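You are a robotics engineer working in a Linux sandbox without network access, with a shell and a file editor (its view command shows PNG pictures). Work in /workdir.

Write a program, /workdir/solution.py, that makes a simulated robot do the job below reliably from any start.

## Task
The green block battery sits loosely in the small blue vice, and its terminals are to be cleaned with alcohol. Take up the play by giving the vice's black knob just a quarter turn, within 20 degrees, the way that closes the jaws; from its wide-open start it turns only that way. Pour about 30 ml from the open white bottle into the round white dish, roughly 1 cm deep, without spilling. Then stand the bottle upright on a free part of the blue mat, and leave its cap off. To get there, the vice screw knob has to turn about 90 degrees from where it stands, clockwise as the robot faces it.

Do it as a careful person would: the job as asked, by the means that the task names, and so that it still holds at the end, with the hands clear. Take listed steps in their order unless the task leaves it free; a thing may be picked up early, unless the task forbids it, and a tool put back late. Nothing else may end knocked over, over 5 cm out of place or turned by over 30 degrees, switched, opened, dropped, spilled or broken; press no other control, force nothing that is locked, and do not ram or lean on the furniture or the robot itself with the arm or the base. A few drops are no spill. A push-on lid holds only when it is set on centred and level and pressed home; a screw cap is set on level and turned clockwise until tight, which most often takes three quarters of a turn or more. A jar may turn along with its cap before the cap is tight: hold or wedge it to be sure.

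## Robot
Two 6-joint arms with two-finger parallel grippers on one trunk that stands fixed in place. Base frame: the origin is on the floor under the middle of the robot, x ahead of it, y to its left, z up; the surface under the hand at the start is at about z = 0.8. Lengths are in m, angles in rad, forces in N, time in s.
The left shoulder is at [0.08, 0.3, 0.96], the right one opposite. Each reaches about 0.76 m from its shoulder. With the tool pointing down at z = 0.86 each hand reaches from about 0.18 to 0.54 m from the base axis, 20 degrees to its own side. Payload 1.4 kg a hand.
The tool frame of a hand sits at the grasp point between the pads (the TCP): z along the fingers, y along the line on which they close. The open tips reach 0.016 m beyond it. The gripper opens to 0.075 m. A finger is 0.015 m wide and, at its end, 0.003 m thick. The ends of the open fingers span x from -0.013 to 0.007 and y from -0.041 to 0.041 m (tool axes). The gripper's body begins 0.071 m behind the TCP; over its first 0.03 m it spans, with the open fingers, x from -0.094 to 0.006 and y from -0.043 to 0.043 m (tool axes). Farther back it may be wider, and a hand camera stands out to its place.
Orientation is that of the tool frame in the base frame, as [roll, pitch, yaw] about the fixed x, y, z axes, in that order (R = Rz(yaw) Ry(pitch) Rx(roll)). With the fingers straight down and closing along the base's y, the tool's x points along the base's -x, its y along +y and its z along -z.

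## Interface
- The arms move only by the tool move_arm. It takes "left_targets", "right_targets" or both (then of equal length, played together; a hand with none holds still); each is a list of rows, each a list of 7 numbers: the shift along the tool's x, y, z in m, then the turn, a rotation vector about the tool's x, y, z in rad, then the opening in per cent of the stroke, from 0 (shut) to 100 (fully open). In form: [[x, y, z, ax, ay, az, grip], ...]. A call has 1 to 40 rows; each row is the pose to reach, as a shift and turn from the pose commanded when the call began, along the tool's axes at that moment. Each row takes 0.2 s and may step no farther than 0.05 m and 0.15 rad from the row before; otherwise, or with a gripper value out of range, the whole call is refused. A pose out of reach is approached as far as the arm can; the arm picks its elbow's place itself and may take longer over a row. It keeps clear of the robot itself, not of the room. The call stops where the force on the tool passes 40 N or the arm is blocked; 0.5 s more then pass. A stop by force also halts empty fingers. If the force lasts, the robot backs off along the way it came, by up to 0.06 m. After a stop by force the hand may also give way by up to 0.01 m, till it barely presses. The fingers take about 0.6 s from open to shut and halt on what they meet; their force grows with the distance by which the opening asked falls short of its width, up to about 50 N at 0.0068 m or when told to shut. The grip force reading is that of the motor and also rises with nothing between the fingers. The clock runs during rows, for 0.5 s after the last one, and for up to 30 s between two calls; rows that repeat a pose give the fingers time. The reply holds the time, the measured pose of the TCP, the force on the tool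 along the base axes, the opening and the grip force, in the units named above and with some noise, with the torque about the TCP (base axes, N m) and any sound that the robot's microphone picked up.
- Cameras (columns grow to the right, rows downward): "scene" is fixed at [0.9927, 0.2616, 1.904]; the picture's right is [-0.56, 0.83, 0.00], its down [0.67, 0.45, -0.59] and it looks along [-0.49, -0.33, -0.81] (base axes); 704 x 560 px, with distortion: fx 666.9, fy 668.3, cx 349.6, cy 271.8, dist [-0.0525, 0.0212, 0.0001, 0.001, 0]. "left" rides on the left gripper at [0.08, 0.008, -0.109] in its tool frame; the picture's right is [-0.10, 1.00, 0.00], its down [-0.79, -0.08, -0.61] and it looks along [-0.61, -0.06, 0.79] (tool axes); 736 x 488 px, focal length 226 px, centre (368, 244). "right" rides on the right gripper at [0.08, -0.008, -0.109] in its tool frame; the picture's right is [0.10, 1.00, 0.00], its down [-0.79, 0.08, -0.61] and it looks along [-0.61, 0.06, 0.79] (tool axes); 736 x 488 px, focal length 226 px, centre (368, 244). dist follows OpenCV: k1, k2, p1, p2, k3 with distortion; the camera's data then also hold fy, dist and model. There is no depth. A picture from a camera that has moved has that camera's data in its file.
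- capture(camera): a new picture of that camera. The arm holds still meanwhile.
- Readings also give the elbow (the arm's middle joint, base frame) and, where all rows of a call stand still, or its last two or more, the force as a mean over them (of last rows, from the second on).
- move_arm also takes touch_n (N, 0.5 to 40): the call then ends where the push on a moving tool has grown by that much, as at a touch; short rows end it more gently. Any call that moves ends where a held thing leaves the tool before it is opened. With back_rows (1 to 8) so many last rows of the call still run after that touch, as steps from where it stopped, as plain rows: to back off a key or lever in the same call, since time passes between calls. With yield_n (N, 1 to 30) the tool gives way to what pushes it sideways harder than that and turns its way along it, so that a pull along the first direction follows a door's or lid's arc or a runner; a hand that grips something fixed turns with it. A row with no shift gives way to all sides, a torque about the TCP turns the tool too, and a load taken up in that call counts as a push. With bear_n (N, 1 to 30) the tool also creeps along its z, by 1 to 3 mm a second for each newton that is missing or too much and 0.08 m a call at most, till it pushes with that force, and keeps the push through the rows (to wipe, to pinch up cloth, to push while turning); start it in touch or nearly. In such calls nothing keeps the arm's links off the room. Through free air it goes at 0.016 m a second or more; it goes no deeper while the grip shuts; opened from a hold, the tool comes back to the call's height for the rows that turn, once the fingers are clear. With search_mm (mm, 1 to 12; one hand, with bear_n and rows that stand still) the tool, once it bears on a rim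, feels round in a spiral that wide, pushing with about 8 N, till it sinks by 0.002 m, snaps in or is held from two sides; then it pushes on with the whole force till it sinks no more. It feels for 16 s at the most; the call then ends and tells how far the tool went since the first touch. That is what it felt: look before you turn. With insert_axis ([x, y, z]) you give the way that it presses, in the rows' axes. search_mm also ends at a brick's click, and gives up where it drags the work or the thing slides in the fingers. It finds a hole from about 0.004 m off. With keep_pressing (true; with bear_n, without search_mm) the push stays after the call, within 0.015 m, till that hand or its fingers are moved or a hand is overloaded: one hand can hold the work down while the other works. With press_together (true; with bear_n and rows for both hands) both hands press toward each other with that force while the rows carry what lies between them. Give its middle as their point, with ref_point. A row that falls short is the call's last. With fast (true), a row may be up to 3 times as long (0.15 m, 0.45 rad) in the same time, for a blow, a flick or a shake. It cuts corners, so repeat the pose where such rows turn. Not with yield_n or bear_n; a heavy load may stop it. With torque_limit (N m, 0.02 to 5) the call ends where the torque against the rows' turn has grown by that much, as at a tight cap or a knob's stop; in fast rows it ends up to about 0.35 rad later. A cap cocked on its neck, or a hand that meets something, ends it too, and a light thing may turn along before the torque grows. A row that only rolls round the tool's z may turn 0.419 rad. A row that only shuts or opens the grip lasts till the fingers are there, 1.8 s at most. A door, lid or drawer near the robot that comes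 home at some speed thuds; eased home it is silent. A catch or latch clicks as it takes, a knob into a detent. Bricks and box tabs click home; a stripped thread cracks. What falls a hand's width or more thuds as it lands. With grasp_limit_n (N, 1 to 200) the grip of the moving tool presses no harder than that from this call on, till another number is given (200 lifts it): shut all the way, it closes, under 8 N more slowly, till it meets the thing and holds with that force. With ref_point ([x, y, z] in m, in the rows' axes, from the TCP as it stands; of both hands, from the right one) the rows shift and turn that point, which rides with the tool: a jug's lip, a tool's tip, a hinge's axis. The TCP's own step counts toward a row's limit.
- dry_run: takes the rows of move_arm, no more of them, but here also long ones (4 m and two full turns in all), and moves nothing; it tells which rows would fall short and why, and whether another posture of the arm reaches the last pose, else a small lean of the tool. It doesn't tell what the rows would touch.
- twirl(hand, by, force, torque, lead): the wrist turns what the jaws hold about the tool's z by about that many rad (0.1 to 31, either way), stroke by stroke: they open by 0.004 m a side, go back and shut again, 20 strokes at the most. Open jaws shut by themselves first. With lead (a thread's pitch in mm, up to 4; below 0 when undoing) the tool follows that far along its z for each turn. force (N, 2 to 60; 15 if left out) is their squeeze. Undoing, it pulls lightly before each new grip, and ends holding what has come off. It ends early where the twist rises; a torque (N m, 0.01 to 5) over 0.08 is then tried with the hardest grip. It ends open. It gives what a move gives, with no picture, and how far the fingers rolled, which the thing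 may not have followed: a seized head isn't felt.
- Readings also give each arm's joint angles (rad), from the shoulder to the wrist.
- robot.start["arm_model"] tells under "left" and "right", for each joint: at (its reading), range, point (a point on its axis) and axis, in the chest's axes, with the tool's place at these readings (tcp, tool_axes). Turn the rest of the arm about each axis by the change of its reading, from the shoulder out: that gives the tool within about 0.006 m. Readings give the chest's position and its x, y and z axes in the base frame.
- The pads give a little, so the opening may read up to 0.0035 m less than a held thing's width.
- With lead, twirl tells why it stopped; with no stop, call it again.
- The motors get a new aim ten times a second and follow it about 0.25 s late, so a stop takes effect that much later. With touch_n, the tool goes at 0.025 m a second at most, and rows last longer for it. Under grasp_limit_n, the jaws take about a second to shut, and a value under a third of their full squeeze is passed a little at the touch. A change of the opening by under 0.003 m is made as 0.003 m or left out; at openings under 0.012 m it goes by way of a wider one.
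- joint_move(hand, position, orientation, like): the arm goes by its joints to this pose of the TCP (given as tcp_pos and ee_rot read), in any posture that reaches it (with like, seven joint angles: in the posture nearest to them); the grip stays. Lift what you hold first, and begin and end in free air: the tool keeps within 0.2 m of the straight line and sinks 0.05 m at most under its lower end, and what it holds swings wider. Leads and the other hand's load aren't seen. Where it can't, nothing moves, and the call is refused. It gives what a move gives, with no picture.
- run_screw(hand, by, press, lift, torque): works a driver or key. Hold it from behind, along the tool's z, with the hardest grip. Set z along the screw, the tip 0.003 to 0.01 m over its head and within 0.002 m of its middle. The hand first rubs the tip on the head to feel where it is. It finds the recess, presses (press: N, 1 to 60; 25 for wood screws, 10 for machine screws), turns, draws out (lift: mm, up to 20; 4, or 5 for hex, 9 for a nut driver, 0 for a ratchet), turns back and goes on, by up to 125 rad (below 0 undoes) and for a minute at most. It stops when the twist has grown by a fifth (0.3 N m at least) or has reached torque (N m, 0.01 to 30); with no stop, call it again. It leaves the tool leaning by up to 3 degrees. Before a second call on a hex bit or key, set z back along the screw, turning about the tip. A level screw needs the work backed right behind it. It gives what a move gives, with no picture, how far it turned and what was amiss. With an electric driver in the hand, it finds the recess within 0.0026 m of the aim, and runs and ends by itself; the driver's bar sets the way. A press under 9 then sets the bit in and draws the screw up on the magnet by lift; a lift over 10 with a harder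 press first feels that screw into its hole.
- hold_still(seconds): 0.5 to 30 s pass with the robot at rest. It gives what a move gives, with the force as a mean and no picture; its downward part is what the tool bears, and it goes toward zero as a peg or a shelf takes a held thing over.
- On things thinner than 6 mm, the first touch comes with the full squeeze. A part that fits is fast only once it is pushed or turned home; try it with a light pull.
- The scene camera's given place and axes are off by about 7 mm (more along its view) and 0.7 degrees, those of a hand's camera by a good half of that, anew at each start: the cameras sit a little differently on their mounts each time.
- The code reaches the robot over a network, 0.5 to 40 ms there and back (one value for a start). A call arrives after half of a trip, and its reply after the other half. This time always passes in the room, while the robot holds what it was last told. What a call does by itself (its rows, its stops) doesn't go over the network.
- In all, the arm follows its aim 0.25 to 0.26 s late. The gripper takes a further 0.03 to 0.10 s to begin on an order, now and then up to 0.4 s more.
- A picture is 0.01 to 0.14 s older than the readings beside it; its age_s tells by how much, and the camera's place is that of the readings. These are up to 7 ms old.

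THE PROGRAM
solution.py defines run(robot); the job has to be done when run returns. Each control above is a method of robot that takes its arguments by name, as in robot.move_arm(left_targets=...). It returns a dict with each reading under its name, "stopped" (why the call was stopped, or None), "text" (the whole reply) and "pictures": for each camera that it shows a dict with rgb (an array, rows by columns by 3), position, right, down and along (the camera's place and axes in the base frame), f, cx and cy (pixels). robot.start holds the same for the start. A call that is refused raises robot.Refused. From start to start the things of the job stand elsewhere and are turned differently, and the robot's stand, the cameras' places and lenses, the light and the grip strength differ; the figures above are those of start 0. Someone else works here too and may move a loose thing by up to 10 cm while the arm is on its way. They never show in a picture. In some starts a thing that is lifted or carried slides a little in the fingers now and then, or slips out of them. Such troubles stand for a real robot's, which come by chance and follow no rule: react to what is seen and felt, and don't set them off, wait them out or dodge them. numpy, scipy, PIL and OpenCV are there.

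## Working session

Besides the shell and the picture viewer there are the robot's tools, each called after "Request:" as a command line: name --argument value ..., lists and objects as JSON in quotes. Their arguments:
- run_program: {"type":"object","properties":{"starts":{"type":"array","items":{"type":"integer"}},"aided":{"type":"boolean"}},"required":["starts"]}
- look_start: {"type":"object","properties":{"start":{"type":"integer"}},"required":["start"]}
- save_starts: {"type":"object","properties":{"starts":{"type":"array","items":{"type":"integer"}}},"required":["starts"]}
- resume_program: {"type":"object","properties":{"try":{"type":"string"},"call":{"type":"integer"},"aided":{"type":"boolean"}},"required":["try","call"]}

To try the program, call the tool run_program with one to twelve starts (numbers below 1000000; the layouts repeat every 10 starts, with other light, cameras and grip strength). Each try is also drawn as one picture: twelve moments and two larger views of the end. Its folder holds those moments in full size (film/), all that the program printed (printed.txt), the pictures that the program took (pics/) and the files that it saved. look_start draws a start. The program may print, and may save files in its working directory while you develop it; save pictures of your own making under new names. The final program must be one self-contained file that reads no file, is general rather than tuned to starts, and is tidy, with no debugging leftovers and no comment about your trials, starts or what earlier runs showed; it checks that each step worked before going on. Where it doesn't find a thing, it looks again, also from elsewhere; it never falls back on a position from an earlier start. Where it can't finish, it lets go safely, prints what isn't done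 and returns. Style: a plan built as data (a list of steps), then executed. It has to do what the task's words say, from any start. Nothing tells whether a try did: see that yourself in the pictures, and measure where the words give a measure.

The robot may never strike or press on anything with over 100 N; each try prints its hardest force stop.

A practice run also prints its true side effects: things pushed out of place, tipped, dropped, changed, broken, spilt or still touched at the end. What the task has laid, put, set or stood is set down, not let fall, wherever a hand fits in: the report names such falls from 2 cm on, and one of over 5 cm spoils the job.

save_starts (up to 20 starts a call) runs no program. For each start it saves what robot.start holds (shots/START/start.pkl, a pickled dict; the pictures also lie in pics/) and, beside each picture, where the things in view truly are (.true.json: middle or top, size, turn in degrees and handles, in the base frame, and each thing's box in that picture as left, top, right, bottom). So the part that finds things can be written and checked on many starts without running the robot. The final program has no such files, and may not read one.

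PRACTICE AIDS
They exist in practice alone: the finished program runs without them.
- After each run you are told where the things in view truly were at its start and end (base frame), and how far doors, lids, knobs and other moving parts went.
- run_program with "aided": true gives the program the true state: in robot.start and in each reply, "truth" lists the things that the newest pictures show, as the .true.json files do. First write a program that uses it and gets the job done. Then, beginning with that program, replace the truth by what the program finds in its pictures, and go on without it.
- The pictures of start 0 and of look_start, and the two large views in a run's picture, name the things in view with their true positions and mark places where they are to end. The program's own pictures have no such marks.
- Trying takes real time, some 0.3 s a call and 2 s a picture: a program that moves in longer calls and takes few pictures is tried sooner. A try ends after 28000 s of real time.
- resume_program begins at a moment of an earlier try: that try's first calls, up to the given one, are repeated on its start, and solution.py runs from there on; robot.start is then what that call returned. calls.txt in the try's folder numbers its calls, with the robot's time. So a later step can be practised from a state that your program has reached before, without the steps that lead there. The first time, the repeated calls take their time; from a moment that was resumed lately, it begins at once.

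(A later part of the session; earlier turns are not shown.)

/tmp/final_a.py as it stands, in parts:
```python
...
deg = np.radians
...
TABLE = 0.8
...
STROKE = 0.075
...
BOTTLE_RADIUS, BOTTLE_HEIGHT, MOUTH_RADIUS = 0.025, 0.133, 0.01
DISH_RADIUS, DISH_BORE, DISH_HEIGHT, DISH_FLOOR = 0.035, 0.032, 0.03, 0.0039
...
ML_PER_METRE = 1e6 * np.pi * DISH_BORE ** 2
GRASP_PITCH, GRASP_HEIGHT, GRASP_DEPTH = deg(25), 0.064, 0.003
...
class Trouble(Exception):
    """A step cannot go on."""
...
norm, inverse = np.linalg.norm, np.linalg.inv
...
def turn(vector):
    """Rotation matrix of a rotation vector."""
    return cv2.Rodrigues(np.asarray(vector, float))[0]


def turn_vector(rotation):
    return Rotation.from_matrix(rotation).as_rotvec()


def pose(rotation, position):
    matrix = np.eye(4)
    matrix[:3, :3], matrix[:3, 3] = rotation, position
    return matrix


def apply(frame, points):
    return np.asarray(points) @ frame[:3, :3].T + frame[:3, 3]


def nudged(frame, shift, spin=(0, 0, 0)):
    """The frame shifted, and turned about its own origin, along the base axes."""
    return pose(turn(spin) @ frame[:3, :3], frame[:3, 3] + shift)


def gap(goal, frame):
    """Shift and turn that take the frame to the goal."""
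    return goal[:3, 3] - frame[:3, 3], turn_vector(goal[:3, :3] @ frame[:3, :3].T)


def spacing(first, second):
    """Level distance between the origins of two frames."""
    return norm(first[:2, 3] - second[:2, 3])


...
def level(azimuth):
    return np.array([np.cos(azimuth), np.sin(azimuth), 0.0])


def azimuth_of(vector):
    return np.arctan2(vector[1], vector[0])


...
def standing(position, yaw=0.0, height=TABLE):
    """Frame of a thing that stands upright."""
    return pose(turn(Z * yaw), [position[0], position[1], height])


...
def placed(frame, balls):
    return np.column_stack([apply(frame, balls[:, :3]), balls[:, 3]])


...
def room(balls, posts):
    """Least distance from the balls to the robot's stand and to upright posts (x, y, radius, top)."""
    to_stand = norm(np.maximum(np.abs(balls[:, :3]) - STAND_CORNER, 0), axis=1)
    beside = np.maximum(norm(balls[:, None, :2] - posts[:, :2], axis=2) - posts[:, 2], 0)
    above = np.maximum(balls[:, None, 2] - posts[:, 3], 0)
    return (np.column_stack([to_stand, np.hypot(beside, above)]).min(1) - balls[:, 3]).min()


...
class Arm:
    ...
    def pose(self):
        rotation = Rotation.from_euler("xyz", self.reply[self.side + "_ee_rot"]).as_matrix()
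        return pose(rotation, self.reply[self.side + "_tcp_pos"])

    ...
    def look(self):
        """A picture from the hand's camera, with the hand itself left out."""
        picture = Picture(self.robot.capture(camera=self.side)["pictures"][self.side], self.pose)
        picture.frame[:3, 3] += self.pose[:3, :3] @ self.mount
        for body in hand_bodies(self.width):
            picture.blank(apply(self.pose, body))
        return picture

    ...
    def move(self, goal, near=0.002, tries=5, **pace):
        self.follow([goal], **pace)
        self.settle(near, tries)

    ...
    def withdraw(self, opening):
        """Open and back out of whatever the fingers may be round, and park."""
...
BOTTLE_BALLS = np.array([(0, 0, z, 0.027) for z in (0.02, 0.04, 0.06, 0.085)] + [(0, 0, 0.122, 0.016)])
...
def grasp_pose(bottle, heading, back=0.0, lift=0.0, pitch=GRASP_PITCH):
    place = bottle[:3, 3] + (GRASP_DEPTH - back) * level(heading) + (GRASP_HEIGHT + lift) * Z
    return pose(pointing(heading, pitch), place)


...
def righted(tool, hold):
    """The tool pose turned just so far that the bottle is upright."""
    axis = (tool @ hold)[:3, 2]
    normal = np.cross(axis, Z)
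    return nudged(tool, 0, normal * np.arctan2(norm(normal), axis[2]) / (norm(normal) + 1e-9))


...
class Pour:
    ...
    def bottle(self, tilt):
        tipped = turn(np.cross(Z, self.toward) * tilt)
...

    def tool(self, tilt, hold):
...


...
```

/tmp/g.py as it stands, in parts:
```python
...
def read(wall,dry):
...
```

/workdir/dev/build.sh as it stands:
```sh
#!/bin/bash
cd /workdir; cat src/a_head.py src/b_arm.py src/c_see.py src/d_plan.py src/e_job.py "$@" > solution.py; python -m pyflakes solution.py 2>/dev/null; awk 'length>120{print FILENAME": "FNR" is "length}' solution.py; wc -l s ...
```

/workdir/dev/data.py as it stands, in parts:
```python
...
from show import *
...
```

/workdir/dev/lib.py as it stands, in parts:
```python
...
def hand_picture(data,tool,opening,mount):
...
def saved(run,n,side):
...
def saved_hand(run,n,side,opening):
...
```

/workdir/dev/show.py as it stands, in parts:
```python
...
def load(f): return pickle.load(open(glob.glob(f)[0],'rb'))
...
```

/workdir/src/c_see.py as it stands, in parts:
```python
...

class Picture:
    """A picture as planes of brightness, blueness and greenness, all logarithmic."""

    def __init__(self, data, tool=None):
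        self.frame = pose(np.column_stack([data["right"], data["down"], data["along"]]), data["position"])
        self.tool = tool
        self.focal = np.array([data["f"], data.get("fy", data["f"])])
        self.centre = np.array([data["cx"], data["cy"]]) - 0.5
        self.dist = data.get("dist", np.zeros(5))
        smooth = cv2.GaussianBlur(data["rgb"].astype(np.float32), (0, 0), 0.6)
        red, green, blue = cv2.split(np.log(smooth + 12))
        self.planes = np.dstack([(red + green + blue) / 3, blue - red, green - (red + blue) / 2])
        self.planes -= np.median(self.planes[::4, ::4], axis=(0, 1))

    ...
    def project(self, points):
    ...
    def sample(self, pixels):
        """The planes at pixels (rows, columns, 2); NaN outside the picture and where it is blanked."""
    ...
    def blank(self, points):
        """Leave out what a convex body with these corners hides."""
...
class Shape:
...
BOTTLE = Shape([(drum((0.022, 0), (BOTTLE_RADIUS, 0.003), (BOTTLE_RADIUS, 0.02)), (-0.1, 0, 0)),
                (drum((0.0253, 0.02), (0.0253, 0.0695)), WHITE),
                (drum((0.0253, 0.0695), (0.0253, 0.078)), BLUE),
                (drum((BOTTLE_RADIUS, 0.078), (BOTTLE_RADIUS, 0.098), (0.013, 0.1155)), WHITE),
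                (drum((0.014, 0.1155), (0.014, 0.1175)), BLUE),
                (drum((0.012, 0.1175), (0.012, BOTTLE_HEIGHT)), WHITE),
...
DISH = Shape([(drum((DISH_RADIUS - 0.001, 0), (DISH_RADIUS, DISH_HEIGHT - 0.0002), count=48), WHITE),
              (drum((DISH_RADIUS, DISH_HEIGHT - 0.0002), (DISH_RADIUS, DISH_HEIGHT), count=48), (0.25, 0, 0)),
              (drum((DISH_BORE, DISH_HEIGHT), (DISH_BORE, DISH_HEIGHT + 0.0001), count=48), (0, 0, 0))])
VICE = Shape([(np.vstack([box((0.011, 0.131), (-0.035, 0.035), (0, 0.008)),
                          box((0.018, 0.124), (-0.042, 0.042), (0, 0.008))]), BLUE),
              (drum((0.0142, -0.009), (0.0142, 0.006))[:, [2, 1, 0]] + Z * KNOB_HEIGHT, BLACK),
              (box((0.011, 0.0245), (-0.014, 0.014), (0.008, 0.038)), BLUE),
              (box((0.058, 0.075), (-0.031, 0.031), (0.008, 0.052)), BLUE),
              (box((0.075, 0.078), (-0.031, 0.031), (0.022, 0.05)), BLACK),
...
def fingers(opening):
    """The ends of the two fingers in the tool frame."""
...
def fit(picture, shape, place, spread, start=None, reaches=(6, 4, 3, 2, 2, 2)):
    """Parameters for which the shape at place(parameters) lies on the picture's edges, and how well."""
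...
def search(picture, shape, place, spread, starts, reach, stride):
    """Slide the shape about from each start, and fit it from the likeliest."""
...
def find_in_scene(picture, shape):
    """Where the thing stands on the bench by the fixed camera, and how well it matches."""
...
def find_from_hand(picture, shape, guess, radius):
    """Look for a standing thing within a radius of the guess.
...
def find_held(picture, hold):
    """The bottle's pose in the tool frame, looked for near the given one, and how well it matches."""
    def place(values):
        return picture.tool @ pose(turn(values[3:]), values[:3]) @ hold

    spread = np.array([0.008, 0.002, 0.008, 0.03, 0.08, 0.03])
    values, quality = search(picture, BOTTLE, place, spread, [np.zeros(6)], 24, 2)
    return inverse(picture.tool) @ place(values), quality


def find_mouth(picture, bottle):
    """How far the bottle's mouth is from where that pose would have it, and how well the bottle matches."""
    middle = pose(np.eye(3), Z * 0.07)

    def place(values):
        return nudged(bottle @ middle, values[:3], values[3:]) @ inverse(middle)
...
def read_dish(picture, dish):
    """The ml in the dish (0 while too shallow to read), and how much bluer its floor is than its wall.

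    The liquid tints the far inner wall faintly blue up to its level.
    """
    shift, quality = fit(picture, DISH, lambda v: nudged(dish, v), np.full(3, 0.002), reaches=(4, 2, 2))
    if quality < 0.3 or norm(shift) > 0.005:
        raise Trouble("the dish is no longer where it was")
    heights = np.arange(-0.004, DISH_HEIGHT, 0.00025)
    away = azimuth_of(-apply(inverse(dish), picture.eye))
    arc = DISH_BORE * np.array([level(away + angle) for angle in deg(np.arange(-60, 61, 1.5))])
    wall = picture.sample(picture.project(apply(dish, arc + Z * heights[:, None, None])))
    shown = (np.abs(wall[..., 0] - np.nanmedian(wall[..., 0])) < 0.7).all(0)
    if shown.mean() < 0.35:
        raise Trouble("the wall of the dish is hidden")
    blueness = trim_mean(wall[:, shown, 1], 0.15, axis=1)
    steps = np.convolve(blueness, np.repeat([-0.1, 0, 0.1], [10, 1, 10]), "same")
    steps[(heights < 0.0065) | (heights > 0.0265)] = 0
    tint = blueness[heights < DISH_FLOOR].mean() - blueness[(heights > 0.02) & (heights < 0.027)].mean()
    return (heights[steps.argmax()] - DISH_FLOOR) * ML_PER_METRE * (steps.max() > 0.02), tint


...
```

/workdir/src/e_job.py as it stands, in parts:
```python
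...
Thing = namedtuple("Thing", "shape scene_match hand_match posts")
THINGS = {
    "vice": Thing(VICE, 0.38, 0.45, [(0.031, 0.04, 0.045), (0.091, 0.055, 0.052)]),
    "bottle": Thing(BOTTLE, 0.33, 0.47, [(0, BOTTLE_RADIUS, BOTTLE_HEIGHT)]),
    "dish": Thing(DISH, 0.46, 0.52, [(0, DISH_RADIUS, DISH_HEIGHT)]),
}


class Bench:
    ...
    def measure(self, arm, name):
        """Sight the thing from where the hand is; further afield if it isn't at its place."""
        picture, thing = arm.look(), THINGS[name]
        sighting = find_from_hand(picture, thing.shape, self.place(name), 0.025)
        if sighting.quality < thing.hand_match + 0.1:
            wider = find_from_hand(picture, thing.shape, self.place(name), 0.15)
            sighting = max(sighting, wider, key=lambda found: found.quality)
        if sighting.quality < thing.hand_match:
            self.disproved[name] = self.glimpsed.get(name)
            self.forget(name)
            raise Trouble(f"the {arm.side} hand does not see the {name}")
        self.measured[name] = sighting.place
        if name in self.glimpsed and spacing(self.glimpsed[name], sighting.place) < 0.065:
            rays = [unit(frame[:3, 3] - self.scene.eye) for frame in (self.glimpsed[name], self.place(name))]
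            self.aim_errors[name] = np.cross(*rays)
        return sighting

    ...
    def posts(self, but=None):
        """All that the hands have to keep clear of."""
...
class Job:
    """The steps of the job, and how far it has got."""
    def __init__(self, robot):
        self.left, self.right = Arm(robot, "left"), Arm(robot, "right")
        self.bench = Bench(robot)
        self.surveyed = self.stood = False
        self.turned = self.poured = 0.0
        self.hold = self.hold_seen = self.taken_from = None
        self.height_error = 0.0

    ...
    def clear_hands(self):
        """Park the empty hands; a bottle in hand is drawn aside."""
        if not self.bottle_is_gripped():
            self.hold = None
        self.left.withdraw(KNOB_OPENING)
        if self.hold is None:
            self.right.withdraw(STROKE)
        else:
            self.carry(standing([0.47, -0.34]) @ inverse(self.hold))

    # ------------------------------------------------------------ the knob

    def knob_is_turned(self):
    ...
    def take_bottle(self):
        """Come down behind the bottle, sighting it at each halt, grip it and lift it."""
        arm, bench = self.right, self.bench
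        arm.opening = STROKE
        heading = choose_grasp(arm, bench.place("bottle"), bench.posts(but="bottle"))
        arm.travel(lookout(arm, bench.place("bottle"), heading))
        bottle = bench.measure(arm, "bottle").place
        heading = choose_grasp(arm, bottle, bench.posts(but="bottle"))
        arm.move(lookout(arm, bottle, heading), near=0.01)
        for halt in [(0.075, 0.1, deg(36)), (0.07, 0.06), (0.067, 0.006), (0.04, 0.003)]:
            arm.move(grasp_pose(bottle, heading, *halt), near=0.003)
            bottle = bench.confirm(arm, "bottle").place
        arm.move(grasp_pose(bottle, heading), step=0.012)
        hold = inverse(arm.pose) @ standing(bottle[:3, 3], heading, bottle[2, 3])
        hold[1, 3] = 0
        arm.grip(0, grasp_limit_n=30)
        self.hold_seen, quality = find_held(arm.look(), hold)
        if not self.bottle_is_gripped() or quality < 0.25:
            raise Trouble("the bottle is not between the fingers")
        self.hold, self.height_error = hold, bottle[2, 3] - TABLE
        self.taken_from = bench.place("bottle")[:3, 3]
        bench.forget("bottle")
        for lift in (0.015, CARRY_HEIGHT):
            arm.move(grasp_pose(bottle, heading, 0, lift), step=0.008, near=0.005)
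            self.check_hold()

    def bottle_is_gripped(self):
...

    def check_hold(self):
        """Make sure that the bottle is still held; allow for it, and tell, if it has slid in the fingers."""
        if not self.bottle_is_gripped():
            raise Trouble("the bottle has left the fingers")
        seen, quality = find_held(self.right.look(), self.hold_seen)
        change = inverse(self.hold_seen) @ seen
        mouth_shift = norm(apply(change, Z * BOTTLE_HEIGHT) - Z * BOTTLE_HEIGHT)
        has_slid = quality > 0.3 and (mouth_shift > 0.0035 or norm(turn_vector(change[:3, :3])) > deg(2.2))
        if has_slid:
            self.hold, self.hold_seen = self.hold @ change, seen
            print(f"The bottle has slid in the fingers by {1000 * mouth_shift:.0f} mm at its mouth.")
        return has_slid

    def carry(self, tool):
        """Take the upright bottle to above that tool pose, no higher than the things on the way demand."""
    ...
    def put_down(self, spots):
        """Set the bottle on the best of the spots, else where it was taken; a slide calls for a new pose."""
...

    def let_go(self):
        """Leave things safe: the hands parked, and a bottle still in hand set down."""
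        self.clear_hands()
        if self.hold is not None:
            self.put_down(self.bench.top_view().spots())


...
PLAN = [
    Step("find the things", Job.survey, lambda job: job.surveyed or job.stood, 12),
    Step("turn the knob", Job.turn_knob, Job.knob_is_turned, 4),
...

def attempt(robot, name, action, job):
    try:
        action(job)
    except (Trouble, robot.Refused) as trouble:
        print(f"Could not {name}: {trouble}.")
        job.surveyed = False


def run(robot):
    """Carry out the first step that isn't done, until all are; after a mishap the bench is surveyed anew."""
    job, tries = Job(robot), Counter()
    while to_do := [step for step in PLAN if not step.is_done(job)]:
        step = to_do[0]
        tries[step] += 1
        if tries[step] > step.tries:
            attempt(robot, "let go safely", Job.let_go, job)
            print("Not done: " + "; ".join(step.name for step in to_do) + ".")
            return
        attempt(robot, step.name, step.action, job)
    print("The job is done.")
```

```bash
cd /workdir; cat > dev/t_expo.py <<'E'
import glob,cv2,numpy as np
for cam,roi in (('left',np.s_[40:170,280:460]),('right',np.s_[40:170,280:460]),('scene',np.s_[:,:])):
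    L=[]
    for f in glob.glob(f'shots/*/pics/000_{cam}.png')+glob.glob(f'runs/025*/pics/000_{cam}.png'):
        im=cv2.imread(f); g=im.mean(2).astype(np.float32); r=im[roi].reshape(-1,3); br=r[r.min(1)>=np.percentile(r.min(1),85 if cam=='scene' else 60)]
        hp=(g-cv2.GaussianBlur(g,(0,0),1.0)); noise=1.48*np.median(np.abs(hp[roi]))
        sharp=np.percentile(np.abs(hp),99.7)/np.percentile(np.abs(g-cv2.GaussianBlur(g,(0,0),4.0)),99.7)
        c=np.median(br,0); L.append((int(c.max()),round(float(np.log(c[0]/c[2])),2),round(float(noise/c.mean()*100),1),round(float(sharp),2),f.split('/')[1].split('start')[-1]))
    print(cam,'bright pct',np.percentile([l[0] for l in L],[0,10,50,90,97,100]))
    for k,n in enumerate(('bright','cast','noise','sharp')):
        S=sorted(L,key=lambda l:l[k]); print('  ',n,[(l[k],l[4]) for l in S[:3]],'..',[(l[k],l[4]) for l in S[-4:]])
E
python dev/t_expo.py; cat dev/t_scene.py | head -30; cat dev/t_false.py
```

```text
left bright pct [162.  171.4 198.  226.6 233.  255. ]
   bright [(162, '900078'), (164, '17'), (166, '900189')] .. [(233, '900555'), (233, '900509'), (234, '14'), (255, '2042')]
   cast [(-0.22, '900134'), (-0.2, '900301'), (-0.19, '10')] .. [(0.0, '2042'), (0.01, '900201'), (0.04, '900312'), (0.06, '900045')]
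   noise [(0.1, '2042'), (0.3, '900422'), (0.3, '900089')] .. [(0.9, '900134'), (1.0, '900334'), (1.0, '900167'), (1.0, '4')]
   sharp [(0.3, '900023'), (0.31, '900134'), (0.32, '6')] .. [(0.64, '900056'), (0.64, '900345'), (0.66, '900468'), (0.67, '900090')]
right bright pct [123.   162.4  190.   215.6  235.92 255.  ]
   bright [(123, '900067'), (140, '2'), (146, '17')] .. [(234, '900212'), (238, '900145'), (254, '900509'), (255, '900312')]
   cast [(-0.2, '900145'), (-0.19, '900090'), (-0.18, '900555')] .. [(0.0, '900389'), (0.01, '900312'), (0.01, '900529'), (0.02, '900390')]
   noise [(0.3, '900312'), (0.3, '900201'), (0.3, '13')] .. [(1.1, '900067'), (1.1, '900167'), (1.1, '4'), (1.1, '131')]
   sharp [(0.26, '900101'), (0.28, '900432'), (0.28, '900590')] .. [(0.65, '900223'), (0.66, '900301'), (0.67, '900323'), (0.67, '900090')]
scene bright pct [157.   173.   188.   209.   218.48 228.  ]
   bright [(157, '900573'), (160, '15'), (164, '900334')] .. [(218, '900045'), (219, '900509'), (226, '900145'), (228, '900402')]
   cast [(-0.32, '900402'), (-0.24, '11'), (-0.24, '900301')] .. [(0.04, '900478'), (0.08, '900422'), (0.09, '900012'), (0.11, '900078')]
   noise [(0.4, '900089'), (0.4, '5'), (0.5, '13')] .. [(1.2, '900190'), (1.2, '900586'), (1.3, '900323'), (1.3, '2042')]
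   sharp [(0.35, '12'), (0.35, '900178'), (0.36, '900034')] .. [(0.54, '900390'), (0.54, '900289'), (0.54, '900389'), (0.55, '900278')]
import sys; sys.path.insert(0,'/workdir/dev')
from lib import *
ims=[]
for run in RUNS:
    r=load(F(run,'park_scene')); p=Picture(r['pic']); line=run
    for name,shape in (('vice screw knob',VICE),('alcohol bottle',BOTTLE),('solvent dish',DISH),('lid',CAP)):
        t0=time.time(); f,q=find_in_scene(p,shape); e=(f[:2,3]-r['known'][name]['centre'][:2])*1000
        line+=f' | {e.round(0)} {q:.2f} {time.time()-t0:.1f}s'+(f' yaw {np.degrees(azimuth_of(f[:3,0])):.0f}' if shape is VICE else '')
        if shape is not CAP: ims.append(show_fit(r['pic'],p,shape,f,s=3,half=42,text=f'{run[4:]} {q:.2f}'))
    print(line,flush=True)
grid(ims,6,'/tmp/a.png')
import sys; sys.path.insert(0,'/workdir/dev')
from lib import *
N={'vice':'vice screw knob','bottle':'alcohol bottle','dish':'solvent dish','cap':'lid'}
def erase(data,picture,shape,frame):
    mask=np.zeros(data['rgb'].shape[:2],np.uint8); cv2.fillConvexPoly(mask,cv2.convexHull(np.int32(picture.project(apply(frame,np.vstack(shape.corners))))),1)
    mask=cv2.dilate(mask,np.ones((9,9))); return {**data,'rgb':cv2.inpaint(np.ascontiguousarray(data['rgb']),mask,3,cv2.INPAINT_TELEA)}
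rng=np.random.default_rng(1)
for run in RUNS[int(sys.argv[2])::2]:
    line=run[4:]
    if sys.argv[1]=='scene':
        for tag in ('park_scene','end_scene'):
          r=load(F(run,tag)); p=Picture(r['pic']); line+='\n  '
          for name,t in THINGS.items():
            f,q=find_in_scene(p,t.shape); e=(f[:2,3]-r['known'][N[name]]['centre'][:2])*1000
            p2=Picture(erase(r['pic'],p,t.shape,f)); p2.planes[np.isnan(p.planes)]=np.nan; q2=find_in_scene(p2,t.shape)[1]
            p.blank(apply(f,np.vstack(t.shape.corners))); line+=f' | {name} {e.round()} {q:.2f} ({q2:.2f})'
    else:
        for name,tag in (('vice','vice90_left'),('vice','vice35_left'),('bottle','bottlefar_right'),('bottle','bottlenear_right'),('bottle','around_right'),('dish','wait_right'),('dish','empty_left')):
            r,p=hp(run,tag); c=np.array(r['known'][N[name]]['centre']); sh=THINGS[name].shape; g=standing(c+0.1*level(rng.uniform(0,6.28))); t0=time.time()
            s=find_from_hand(p,sh,g,0.15); dt=time.time()-t0; s0=find_from_hand(p,sh,standing(c),0.025); side=tag.split('_')[1]
            p2=hand_picture(erase(r['pic'],p,sh,s0.apparent),r[side],r[side[0]+'w'],mount(run,side)); q2=find_from_hand(p2,sh,g,0.15).quality
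            line+=f'\n   {tag:17} near {((s0.place[:3,3]-[*c[:2],.8])*1000).round()} {s0.quality:.2f} wide {((s.place[:3,3]-s0.place[:3,3])*1000).round()} {s.quality:.2f} false {q2:.2f} {dt:.1f}s'
    print(line,flush=True)
```

```bash
cd /workdir; python - <<'E'
p='src/c_see.py'; s=open(p).read()
def rep(a,b):
    global s
    assert s.count(a)==1,a
    s=s.replace(a,b)
rep('''class Picture:
''','''def unclipped(rgb):
    """The colours, with burnt-out channels made up from the others as for the picture's pale things."""
    rgb = rgb.astype(np.float32)
    pixels = rgb[::4, ::4].reshape(-1, 3)
    paleness = pixels.min(1) * (pixels.max(1) < 252)
    white = np.median(pixels[paleness >= np.percentile(paleness, 75)], axis=0)
    return np.where(rgb < 252, rgb, white * (rgb / white).max(2, keepdims=True))


class Picture:
''')
rep('cv2.GaussianBlur(data["rgb"].astype(np.float32), (0, 0), 0.6)','cv2.GaussianBlur(unclipped(data["rgb"]), (0, 0), 0.6)')
open(p,'w').write(s)
E
cat > dev/t_cam.py <<'E'
import sys; sys.path.insert(0,'/workdir/dev')
from lib import *
import lib,glob,re,warnings
warnings.simplefilter('ignore')
rng=np.random.default_rng(0)
def spoil(d,mode,at):
    im=d['rgb'].astype(np.float32); u,v=np.clip(np.int32(at),40,[690,440]); ref=np.percentile(im[v-40:v+40,u-40:u+40].max(2),70)
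    if 'b' in mode: im=cv2.GaussianBlur(im,(0,0),1.0)
    if 'H' in mode: im=im*255/ref
    if 'X' in mode: im=im*275/ref
    if 'd' in mode: im=im*110/ref+rng.normal(0,2,im.shape)
    return {**d,'rgb':np.uint8(np.clip(im,0,255))}
def ids(run,side): return sorted(int(p.split('/')[-1].split('_')[0]) for p in glob.glob(f'runs/{run}/pics/*_{side}.png'))[1:]
LAY={s:{x['name']:x['centre'] for x in (lambda t:t if isinstance(t,list) else t['things'])(json.load(open(f'shots/{s}/pics/000_scene.true.json'))) if 'centre' in x} for s in range(10)}
MODES=['-','b','H','Hb','X','d','db']
real=lib.unclipped
if __name__=='__main__':
  for run in sys.argv[1:]:
    L=LAY[int(run[-1])]; l,r=ids(run,'left'),ids(run,'right')
    cases=[('left',l[0],VICE,'vice screw knob',.046),('left',l[2],VICE,'vice screw knob',.046),('right',r[0],BOTTLE,'alcohol bottle',.075),('right',r[2],BOTTLE,'alcohol bottle',.075),('right',r[4],BOTTLE,'alcohol bottle',.075),('right',r[12],None,None,.049),('left',l[-1],DISH,'solvent dish',0)]
    for side,i,shape,name,op in cases:
        d,p,m=saved_hand(run,i,side,op); line=f'{run[9:]:6} {(name or "held")[:7]:8}'
        if shape is None: h0=find_held(p,inverse(grasp_pose(standing([0,0]),0))@standing([0,0]))[0]; at=p.project(apply(p.tool@h0,Z*0.03))
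        else: s0=find_from_hand(p,shape,standing(L[name]),0.025); at=p.project(apply(s0.apparent,Z*0.015))
        for mode in MODES:
            out=[]
            for f in ([real,lambda x:x.astype(np.float32)] if mode[0] in 'HX' else [real]):
                lib.unclipped=f; p2=hand_picture(spoil(d,mode,at),p.tool,op,m); lib.unclipped=real
                if shape is None: h,q=find_held(p2,h0); e=norm(apply(inverse(h0)@h,Z*.133)-Z*.133)
                else: s=find_from_hand(p2,shape,standing(L[name]),0.025); q,e=s.quality,norm(s.place[:3,3]-s0.place[:3,3])
                out.append(f'{100*q:2.0f}/{1000*e:.0f}')
            line+=f' {mode}:'+'|'.join(out)
        print(line,flush=True)
E
(python dev/t_cam.py 021_start29 025_start464 > /tmp/a.txt & python dev/t_cam.py 021_start27 021_start30 > /tmp/b.txt; wait); cat /tmp/a.txt /tmp/b.txt; python dev/t_2042.py | head -6
```

```text
29     vice sc  -:75/0 b:65/1 H:73/1|75/0 Hb:64/1|65/1 X:74/1|74/1 d:73/0 db:63/1
29     vice sc  -:67/0 b:55/1 H:64/0|64/0 Hb:53/1|53/1 X:63/0|63/0 d:65/0 db:53/1
29     alcohol  -:70/0 b:55/3 H:68/0|68/0 Hb:54/3|54/4 X:66/0|66/0 d:68/0 db:54/3
29     alcohol  -:70/0 b:56/0 H:67/0|66/0 Hb:53/0|52/0 X:64/0|63/0 d:68/0 db:53/0
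29     alcohol  -:67/0 b:57/0 H:59/0|57/0 Hb:48/0|47/0 X:56/0|53/0 d:66/0 db:55/0
29     held     -:47/1 b:41/0 H:46/3|42/1 Hb:40/1|37/1 X:38/3|32/4 d:45/0 db:41/0
29     solvent  -:72/0 b:64/0 H:48/0|47/0 Hb:41/1|41/1 X:43/0|41/1 d:72/0 db:63/0
464    vice sc  -:65/0 b:56/1 H:66/0|66/0 Hb:57/1|58/1 X:64/1|66/0 d:63/0 db:55/1
464    vice sc  -:57/0 b:48/1 H:57/0|57/0 Hb:48/1|48/1 X:55/0|55/0 d:57/0 db:47/1
464    alcohol  -:70/0 b:56/5 H:70/0|68/0 Hb:54/4|53/4 X:67/0|66/0 d:69/0 db:55/4
464    alcohol  -:73/0 b:59/0 H:70/0|69/0 Hb:56/0|55/0 X:66/0|66/0 d:73/0 db:58/1
464    alcohol  -:71/0 b:58/0 H:66/0|66/0 Hb:54/0|54/0 X:62/0|64/0 d:70/0 db:57/0
464    held     -:51/1 b:42/0 H:42/1|41/1 Hb:36/1|35/1 X:32/2|31/2 d:49/1 db:42/1
464    solvent  -:70/0 b:60/1 H:51/0|50/1 Hb:44/2|44/2 X:42/1|41/1 d:69/0 db:60/1
27     vice sc  -:74/0 b:65/1 H:75/0|76/0 Hb:67/1|67/1 X:75/0|75/0 d:72/0 db:63/1
27     vice sc  -:69/0 b:58/1 H:68/0|69/0 Hb:56/1|58/1 X:68/0|68/0 d:68/0 db:58/1
27     alcohol  -:63/0 b:50/4 H:59/1|59/1 Hb:46/5|46/5 X:57/1|57/1 d:63/0 db:49/3
27     alcohol  -:63/0 b:49/1 H:57/0|56/0 Hb:43/1|43/1 X:53/0|51/0 d:62/0 db:49/1
27     alcohol  -:65/0 b:53/0 H:55/0|54/0 Hb:44/0|44/0 X:55/0|52/0 d:64/0 db:53/0
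27     held     -:56/0 b:50/0 H:51/0|50/0 Hb:45/1|45/1 X:48/0|47/0 d:53/0 db:47/0
27     solvent  -:76/0 b:66/1 H:47/0|46/0 Hb:38/1|37/1 X:40/0|38/1 d:75/0 db:66/1
30     vice sc  -:64/0 b:56/1 H:63/1|65/0 Hb:55/1|57/1 X:63/1|65/0 d:63/0 db:55/0
30     vice sc  -:55/0 b:46/1 H:50/1|50/1 Hb:45/1|45/1 X:49/0|48/0 d:54/0 db:46/0
30     alcohol  -:71/0 b:56/3 H:66/0|66/0 Hb:52/4|52/5 X:64/0|63/1 d:69/0 db:56/3
30     alcohol  -:71/0 b:58/0 H:66/0|65/0 Hb:52/1|52/1 X:62/0|62/0 d:70/0 db:56/0
30     alcohol  -:65/0 b:55/0 H:56/0|55/0 Hb:46/1|44/0 X:52/0|51/1 d:65/0 db:54/0
30     held     -:47/1 b:42/0 H:43/0|41/1 Hb:37/1|37/1 X:38/2|35/3 d:46/1 db:42/1
30     solvent  -:73/0 b:62/1 H:53/2|50/3 Hb:46/3|42/4 X:46/3|42/3 d:72/0 db:62/1
21 vice [0.4441 0.1976 0.7999] 0.67
23 vice [0.4408 0.1951 0.8018] 0.62
27 vice [0.4435 0.1985 0.7999] 0.59
151 dish [0.404  0.0818 0.8022] 0.53
176 dish [0.4038 0.0953 0.8011] 0.59
213 dish [0.4051 0.0826 0.8024] 0.53
```

```bash
cd /workdir; cat > dev/t_cam2.py <<'E'
import sys; sys.path.insert(0,'/workdir/dev')
from t_cam import *
from t_cam import ids
for run in sys.argv[1:]:
    L=LAY[int(run[-1])]; l,r=ids(run,'left'),ids(run,'right'); line=run[9:]
    for side,i,shape,name,op in [('left',l[0],VICE,'vice screw knob',.046),('left',l[2],VICE,'vice screw knob',.046),('right',r[0],BOTTLE,'alcohol bottle',.075),('right',r[3],BOTTLE,'alcohol bottle',.075),('left',l[-1],DISH,'solvent dish',0)]:
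        d,p,m=saved_hand(run,i,side,op); Q=[]
        for a in deg(np.arange(0,360,45)):
            s=find_from_hand(p,shape,standing(np.array(L[name])+0.09*level(a)),0.025)
            if spacing(s.place,standing(L[name]))>0.015: Q.append(s.quality)
        line+=f' {name[:4]} {max(Q):.2f}'
    s0=find_from_hand(p,DISH,standing(L[name]),0.025); at=p.project(apply(s0.apparent,Z*0.015))
    Q=[fit(p,DISH,lambda v:nudged(nudged(s0.apparent,k*level(a)),v),np.full(3,.002),reaches=(4,2,2))[1] for a in deg(np.arange(0,360,45)) for k in (.02,.05,.09)]
    line+=f' gone {max(Q):.2f}\n    '
    def gauge(picture,dish):
        heights = np.arange(-0.004, DISH_HEIGHT, 0.00025)
        away = azimuth_of(-apply(inverse(dish), picture.eye))
        arc = DISH_BORE * np.array([level(away + angle) for angle in deg(np.arange(-60, 61, 1.5))])
        wall = picture.sample(picture.project(apply(dish, arc + Z * heights[:, None, None])))
        shown = (np.abs(wall[..., 0] - np.nanmedian(wall[..., 0])) < 0.7).all(0)
        b = trim_mean(wall[:, shown, 1], 0.15, axis=1)
        st = np.convolve(b, np.repeat([-0.1, 0, 0.1], [10, 1, 10]), "same"); st[(heights < 0.0065) | (heights > 0.0265)] = 0
        return 1000*st.max(), (heights[st.argmax()]-DISH_FLOOR)*ML_PER_METRE
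    k=[i for i in l if saved(run,i,'left')[1][:3,3].round(3).tolist()==p.tool[:3,3].round(3).tolist()]
    dd=saved(run,k[min(6,len(k)-1)],'left')[0]
    for mode in ['-','b','H','Hb','X','db']:
        pd,pw=(hand_picture(spoil(x,mode,at),p.tool,0,m) for x in (dd,d)); s=find_from_hand(pd,DISH,standing(L[name]),0.025)
        q=fit(pw,DISH,lambda v:nudged(s.apparent,v),np.full(3,.002),reaches=(4,2,2))[1]
        line+=f' {mode}: dry {gauge(pd,s.apparent)[0]:.0f} wet %.0f %.0fml q{100*q:.0f} |'%gauge(pw,s.apparent)
    print(line,flush=True)
E
(python dev/t_cam2.py 021_start29 025_start464 021_start26 021_start28 > /tmp/a.txt 2>&1 & python dev/t_cam2.py 021_start27 021_start30 025_start35353 025_start57575 > /tmp/b.txt 2>&1; wait); cat /tmp/a.txt /tmp/b.txt
```

```text
29 vice 0.17 vice 0.19 alco 0.23 alco 0.24 solv 0.30 gone 0.17
     -: dry 47 wet 51 24ml q66 | b: dry 40 wet 44 23ml q57 | H: dry 50 wet 53 24ml q41 | Hb: dry 42 wet 46 24ml q36 | X: dry 50 wet 54 23ml q37 | db: dry 38 wet 42 24ml q57 |
464 vice 0.18 vice 0.25 alco 0.28 alco 0.41 solv 0.32 gone 0.17
     -: dry 39 wet 68 25ml q64 | b: dry 36 wet 60 25ml q56 | H: dry 41 wet 72 25ml q48 | Hb: dry 38 wet 64 25ml q40 | X: dry 42 wet 73 26ml q36 | db: dry 36 wet 55 25ml q56 |
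26 vice 0.16 vice 0.38 alco 0.27 alco 0.42 solv 0.29 gone 0.18
     -: dry 63 wet 63 30ml q66 | b: dry 53 wet 53 31ml q58 | H: dry 66 wet 66 31ml q43 | Hb: dry 57 wet 57 31ml q38 | X: dry 61 wet 61 30ml q40 | db: dry 52 wet 54 31ml q58 |
28 vice 0.16 vice 0.35 alco 0.22 alco 0.28 solv 0.26 gone 0.17
     -: dry 59 wet 61 28ml q70 | b: dry 51 wet 52 28ml q61 | H: dry 63 wet 64 28ml q51 | Hb: dry 53 wet 54 28ml q43 | X: dry 63 wet 64 28ml q46 | db: dry 50 wet 55 28ml q60 |
27 vice 0.15 vice 0.39 alco 0.28 alco 0.39 solv 0.32 gone 0.20
     -: dry 80 wet 80 26ml q75 | b: dry 65 wet 65 27ml q66 | H: dry 84 wet 84 26ml q47 | Hb: dry 68 wet 68 25ml q38 | X: dry 83 wet 83 26ml q40 | db: dry 61 wet 62 26ml q66 |
30 vice 0.15 vice 0.23 alco 0.34 alco 0.30 solv 0.48 gone 0.19
     -: dry 53 wet 53 32ml q73 | b: dry 44 wet 44 30ml q62 | H: dry 56 wet 56 31ml q53 | Hb: dry 46 wet 46 31ml q45 | X: dry 56 wet 56 30ml q46 | db: dry 39 wet 39 30ml q63 |
35353 vice 0.14 vice 0.23 alco 0.59 alco 0.59 solv 0.44 gone 0.17
     -: dry 61 wet 61 29ml q65 | b: dry 51 wet 51 29ml q59 | H: dry 65 wet 65 30ml q45 | Hb: dry 54 wet 54 30ml q39 | X: dry 64 wet 64 30ml q42 | db: dry 47 wet 53 29ml q59 |
57575 vice 0.20 vice 0.21 alco 0.30 alco 0.30 solv 0.32 gone 0.15
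     -: dry 74 wet 74 30ml q73 | b: dry 61 wet 61 29ml q65 | H: dry 76 wet 76 29ml q45 | Hb: dry 62 wet 62 30ml q37 | X: dry 60 wet 60 35ml q40 | db: dry 57 wet 59 29ml q65 |
```

```bash
cd /workdir; cat > dev/t_slip.py <<'E'
import sys; sys.path.insert(0,'/workdir/dev')
from t_cam import *
from t_cam import ids
def find_slipped(picture, hold):
    def place(values):
        return picture.tool @ pose(turn(values[3:]), values[:3]) @ hold
    spread = np.array([0.015, 0.004, 0.015, 0.15, 0.15, 0.15])
    starts=[np.array([*(-drop*hold[:3,2]),*(lean*hold[:3,0])]) for drop in (0.015,0.03,0.045) for lean in (-.15,0,.15)]
    values, quality = search(picture, BOTTLE, place, spread, starts, 24, 2)
    return inverse(picture.tool) @ place(values), quality
nominal=inverse(grasp_pose(standing([0,0]),0))@standing([0,0])
for run,I in (('025_start131',[85,89,92,95,99,107,111,115,125,147]),('021_start29',None),('025_start464',None)):
    I=I or [ids(run,'right')[k] for k in (5,7,10,14,20,30)]; hold=None
    for i in I:
        d,p,m=saved_hand(run,i,'right',0.048)
        if hold is None: hold=find_held(p,nominal)[0]
        q0=find_held(p,hold)[1]; s,q=find_slipped(p,hold); ch=inverse(hold)@s
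        print(run[9:],i,f'{q0:.2f} {q:.2f} tcp in bottle',(1000*inverse(s)[:3,3]).round(),np.degrees(turn_vector(ch[:3,:3])).round(),'foot z',round(1000*((p.tool@s)[2,3]-.8)))
E
python dev/t_slip.py
```

```text
131 85 0.49 0.28 tcp in bottle [ 6.  1. 81.] [ 1. -4. -0.] foot z -16
131 89 0.47 0.23 tcp in bottle [ 4. -1. 82.] [-6. -1. -1.] foot z -6
131 92 0.16 0.64 tcp in bottle [ -1.   4. 109.] [ 9.  2. -1.] foot z 4
131 95 0.17 0.62 tcp in bottle [ -1.   4. 109.] [10.  2. -2.] foot z 7
131 99 0.15 0.61 tcp in bottle [ -1.   4. 109.] [10.  3. -2.] foot z 4
131 107 0.10 0.62 tcp in bottle [ -1.   4. 109.] [10.  3. -2.] foot z 4
131 111 0.14 0.63 tcp in bottle [ -1.   5. 109.] [10.  2. -3.] foot z 6
131 115 0.08 0.65 tcp in bottle [  1.   5. 110.] [11. -3. -2.] foot z 12
131 125 0.09 0.67 tcp in bottle [  2.   5. 110.] [12. -3.  4.] foot z 15
131 147 0.15 0.60 tcp in bottle [  3.   6. 111.] [12. -8.  0.] foot z 19
29 89 0.51 0.27 tcp in bottle [ 6. -0. 78.] [-1. -2.  1.] foot z -8
29 94 0.50 0.21 tcp in bottle [13.  1. 97.] [  1. -11.  -0.] foot z 17
29 103 0.47 0.19 tcp in bottle [16.  2. 97.] [  2. -11.  -1.] foot z 16
29 126 0.46 0.29 tcp in bottle [ 7. -0. 79.] [-0. -4.  2.] foot z 52
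29 145 0.43 0.29 tcp in bottle [ 7.  0. 79.] [-0. -4.  1.] foot z 59
29 176 0.43 0.28 tcp in bottle [ 7.  0. 79.] [ 0. -3.  1.] foot z 59
464 91 0.51 0.27 tcp in bottle [ 2. -2. 80.] [-2.  1.  1.] foot z -11
464 98 0.53 0.17 tcp in bottle [-0.  4. 84.] [ 4. -2.  1.] foot z 29
464 107 0.50 0.18 tcp in bottle [ 9. -0. 96.] [-0. -9.  1.] foot z 20
464 129 0.55 0.28 tcp in bottle [ 8.  0. 79.] [-0. -4.  0.] foot z 58
464 147 0.53 0.29 tcp in bottle [ 7.  0. 79.] [-0. -3.  0.] foot z 55
464 179 0.50 0.30 tcp in bottle [ 8.  0. 79.] [-0. -3.  1.] foot z 57
```

```bash
cd /workdir; python - <<'E'
def edit(p,pairs):
    s=open(p).read()
    for a,b in pairs:
        assert s.count(a)==1,a
        s=s.replace(a,b)
    open(p,'w').write(s)
edit('src/c_see.py',[('''    """The bottle's pose in the tool frame, looked for near the given one, and how well it matches."""
''','''    """The bottle's pose in the tool frame and how well it matches: near the given pose, else slipped down."""
'''),('''    values, quality = search(picture, BOTTLE, place, spread, [np.zeros(6)], 24, 2)
    return inverse(picture.tool) @ place(values), quality
''','''    values, quality = search(picture, BOTTLE, place, spread, [np.zeros(6)], 24, 2)
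    if quality < 0.35:
        starts = [np.concatenate([-drop * hold[:3, 2], lean * hold[:3, 0]])
                  for drop in (0.015, 0.03, 0.045) for lean in (-0.15, 0, 0.15)]
        slipped = search(picture, BOTTLE, place, np.array([0.015, 0.004, 0.015, 0.15, 0.15, 0.15]), starts, 24, 2)
        if slipped[1] > quality + 0.08:
            values, quality = slipped
    return inverse(picture.tool) @ place(values), quality
'''),('if quality < 0.3 or norm(shift) > 0.005:','if quality < 0.24 or norm(shift) > 0.005:')])
edit('src/e_job.py',[('''    "dish": Thing(DISH, 0.46, 0.52, [(0, DISH_RADIUS, DISH_HEIGHT)]),
}
''','''    "dish": Thing(DISH, 0.46, 0.52, [(0, DISH_RADIUS, DISH_HEIGHT)]),
}
HELD_MATCH = 0.25
'''),
('''        """Sight the thing from where the hand is; further afield if it isn't at its place."""
        picture, thing = arm.look(), THINGS[name]
        sighting = find_from_hand(picture, thing.shape, self.place(name), 0.025)
        if sighting.quality < thing.hand_match + 0.1:
            wider = find_from_hand(picture, thing.shape, self.place(name), 0.15)
            sighting = max(sighting, wider, key=lambda found: found.quality)
        if sighting.quality < thing.hand_match:
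''','''        """Sight the thing from where the hand is, further afield if in doubt; at its place a fainter match will do."""
        picture, thing, expected = arm.look(), THINGS[name], self.place(name)
        sighting = find_from_hand(picture, thing.shape, expected, 0.025)
        if sighting.quality < thing.hand_match + 0.1:
            wider = find_from_hand(picture, thing.shape, expected, 0.15)
            sighting = max(sighting, wider, key=lambda found: found.quality)
        if sighting.quality < thing.hand_match * (0.65 if spacing(sighting.place, expected) < 0.025 else 1):
'''),
('''        self.surveyed = self.stood = False
''','''        self.surveyed = self.loose = self.stood = False
'''),
('''        """Park the empty hands; a bottle in hand is drawn aside."""
''','''        """Park the empty hands; a bottle in hand is drawn aside, or stood down if it is loose."""
'''),
('''        if self.hold is None:
            self.right.withdraw(STROKE)
        else:
            self.carry(standing([0.47, -0.34]) @ inverse(self.hold))
''','''        if self.hold is None:
            return self.right.withdraw(STROKE)
        self.review_hold()
        if self.loose:
            return self.stand_down()
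        self.carry(standing([0.47, -0.34]) @ inverse(self.hold))
'''),
('''quality < 0.25:
            raise Trouble("the bottle is not between the fingers")
        self.hold, self.height_error = hold, bottle[2, 3] - TABLE
''','''quality < HELD_MATCH:
            raise Trouble("the bottle is not between the fingers")
        self.hold, self.loose, self.height_error = hold, False, bottle[2, 3] - TABLE
'''),
('''    def check_hold(self):
        """Make sure that the bottle is still held; allow for it, and tell, if it has slid in the fingers."""
        if not self.bottle_is_gripped():
            raise Trouble("the bottle has left the fingers")
        seen, quality = find_held(self.right.look(), self.hold_seen)
        change = inverse(self.hold_seen) @ seen
        mouth_shift = norm(apply(change, Z * BOTTLE_HEIGHT) - Z * BOTTLE_HEIGHT)
        has_slid = quality > 0.3 and (mouth_shift > 0.0035 or norm(turn_vector(change[:3, :3])) > deg(2.2))
        if has_slid:
            self.hold, self.hold_seen = self.hold @ change, seen
            print(f"The bottle has slid in the fingers by {1000 * mouth_shift:.0f} mm at its mouth.")
        return has_slid
''','''    def review_hold(self):
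        """Allow for a slide of the bottle in the fingers.  It is loose if it has slid far or cannot be made out."""
        seen, quality = find_held(self.right.look(), self.hold_seen)
        change = inverse(self.hold_seen) @ seen
        mouth_shift = norm(apply(change, Z * BOTTLE_HEIGHT) - Z * BOTTLE_HEIGHT)
        if quality > HELD_MATCH and (mouth_shift > 0.0035 or norm(turn_vector(change[:3, :3])) > deg(2.2)):
            self.hold, self.hold_seen = self.hold @ change, seen
            print(f"The bottle has slid in the fingers by {1000 * mouth_shift:.0f} mm at its mouth.")
        if quality < HELD_MATCH or norm(inverse(self.hold)[:3, 3] - Z * GRASP_HEIGHT) > 0.022:
            self.loose = True

    def check_hold(self):
        """Make sure that the bottle is still held and has not come loose; tells whether it has slid."""
        if not self.bottle_is_gripped():
            raise Trouble("the bottle has left the fingers")
        hold, was_loose = self.hold, self.loose
        self.review_hold()
        if self.loose and not was_loose:
            raise Trouble("the bottle has come loose in the fingers")
        return self.hold is not hold
'''),
('''    def let_go(self):
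''','''    def stand_down(self):
        """Stand a loose bottle just beneath where it hangs; if that place isn't free, where it was taken."""
        arm = self.right
        foot = standing((arm.pose @ self.hold)[:3, 3])
        if room(placed(foot, BOTTLE_BALLS), self.bench.posts()) < 0:
            return self.put_down([])
        tool = righted(arm.pose, self.hold)
        shift = gap(foot, tool @ self.hold)[0] + Z * (self.height_error - 0.002)
        arm.move(nudged(tool, shift), near=0.004, tries=2, step=0.008, swing=0.04)
        self.hold = None
        arm.withdraw(STROKE)

    def let_go(self):
'''),
('''job.surveyed or job.stood, 12),''','''job.surveyed or job.stood, 4),'''),
('''def attempt(robot, name, action, job):
    try:
        action(job)
    except (Trouble, robot.Refused) as trouble:
        print(f"Could not {name}: {trouble}.")
        job.surveyed = False
''','''def attempt(robot, name, action, job):
    """Carry out the action and tell whether it worked; after a mishap the bench has to be surveyed anew."""
    try:
        action(job)
    except (Trouble, robot.Refused) as trouble:
        print(f"Could not {name}: {trouble}.")
        job.surveyed = False
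        return False
    return True
'''),
('''    """Carry out the first step that isn't done, until all are; after a mishap the bench is surveyed anew."""
    job, tries = Job(robot), Counter()
''','''    """Carry out the first step that isn't done, until all are done or one has used up its tries."""
    job, failures = Job(robot), Counter()
'''),
('''        tries[step] += 1
        if tries[step] > step.tries:
''','''        if failures[step] == step.tries:
'''),
('''        attempt(robot, step.name, step.action, job)
    print''','''        if not attempt(robot, step.name, step.action, job):
            failures[step] += 1
    print'''),
])
E
dev/build.sh dev/trace.py | tail -3; awk 'length>120{print FILENAME": "FNR" is "length}' src/*
sed -i 's/^    k=\[i for i in l if.*/    k=l[6:]/; s/^    dd=saved(run,k.*/    dd,dT=saved(run,k[5],"left")/; s/for a in deg(np.arange(0,360,45)):$/for a in []:/; s/{max(Q):.2f}.$/'"'"'/' dev/t_cam2.py
cat > dev/t_scene2.py <<'E'
import sys; sys.path.insert(0,'/workdir/dev')
from t_cam import *
N={'vice':'vice screw knob','bottle':'alcohol bottle','dish':'solvent dish'}
for f in sorted(glob.glob('runs/02[15]*')):
    run=f[5:]; i=sorted(int(p.split('/')[-1].split('_')[0]) for p in glob.glob(f'{f}/pics/*_scene.png'))[1]; d=saved(run,i,'scene')[0]; L=LAY[int(run[-1])]; line=run[9:].ljust(6)
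    at=Picture(d).project(np.array(L['solvent dish']))
    for mode in sys.argv[1:]:
        p=Picture(spoil(d,mode,at)); line+=f' {mode}:'
        for name,t in THINGS.items():
            fr,q=find_in_scene(p,t.shape); ok=spacing(fr,standing(L[N[name]]))<0.06; line+=f' {100*q:.0f}'+('' if ok else 'X')
            if ok: p.blank(apply(fr,np.vstack(t.shape.corners)))
    print(line,flush=True)
E
(python dev/t_cam2.py 021_start29 025_start464 021_start26 021_start28 021_start27 021_start30 025_start35353 025_start57575 2>&1 | grep dry | sed 's/ wet [0-9]* [0-9]*ml q[0-9]*//g' > /tmp/a.txt; python dev/t_scene2.py H >> /tmp/a.txt) & python dev/t_scene2.py - b > /tmp/b.txt 2>&1; wait; cat /tmp/a.txt /tmp/b.txt
```

```text
solution.py: 1375 is 261
solution.py: 1384 is 122
1384 solution.py
     -: dry 2 | b: dry 1 | H: dry 2 | Hb: dry 2 | X: dry 2 | db: dry 1 |
     -: dry 3 | b: dry 3 | H: dry 3 | Hb: dry 4 | X: dry 3 | db: dry 5 |
     -: dry 2 | b: dry 1 | H: dry 2 | Hb: dry 1 | X: dry 1 | db: dry 3 |
     -: dry 1 | b: dry 0 | H: dry 1 | Hb: dry 0 | X: dry 0 | db: dry 2 |
     -: dry 1 | b: dry 2 | H: dry 1 | Hb: dry 2 | X: dry 1 | db: dry 4 |
     -: dry 1 | b: dry 2 | H: dry 2 | Hb: dry 1 | X: dry 2 | db: dry 6 |
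     -: dry 3 | b: dry 2 | H: dry 3 | Hb: dry 2 | X: dry 3 | db: dry 9 |
     -: dry 1 | b: dry 1 | H: dry 1 | Hb: dry 0 | X: dry 1 | db: dry 5 |
26     H: 55 53 54
27     H: 60 63 50
28     H: 48 55 59
29     H: 60 66 58
30     H: 50 65 70
34     H: 45 65 61
131    H: 60 66 54
2042   H: 43 58 49
35353  H: 53 56 57
464    H: 61 65 59
57575  H: 49 65 68
26     -: 54 53 56 b: 43 40 45
27     -: 59 62 52 b: 46 48 42
28     -: 48 54 62 b: 37 38 47
29     -: 59 66 62 b: 47 48 46
30     -: 48 64 76 b: 39 46 54
34     -: 45 65 65 b: 34 52 48
131    -: 59 66 54 b: 46 52 44
2042   -: 43 58 49 b: 31 45 42
35353  -: 53 59 75 b: 40 44 54
464    -: 60 65 59 b: 45 50 45
57575  -: 48 63 67 b: 37 50 50
```

```bash
cd /workdir; sed -i 's/Thing(VICE, 0.38,/Thing(VICE, 0.34,/; s/Thing(DISH, 0.46,/Thing(DISH, 0.42,/' src/e_job.py; dev/build.sh dev/trace.py | tail -1
```

```text
1384 solution.py
```

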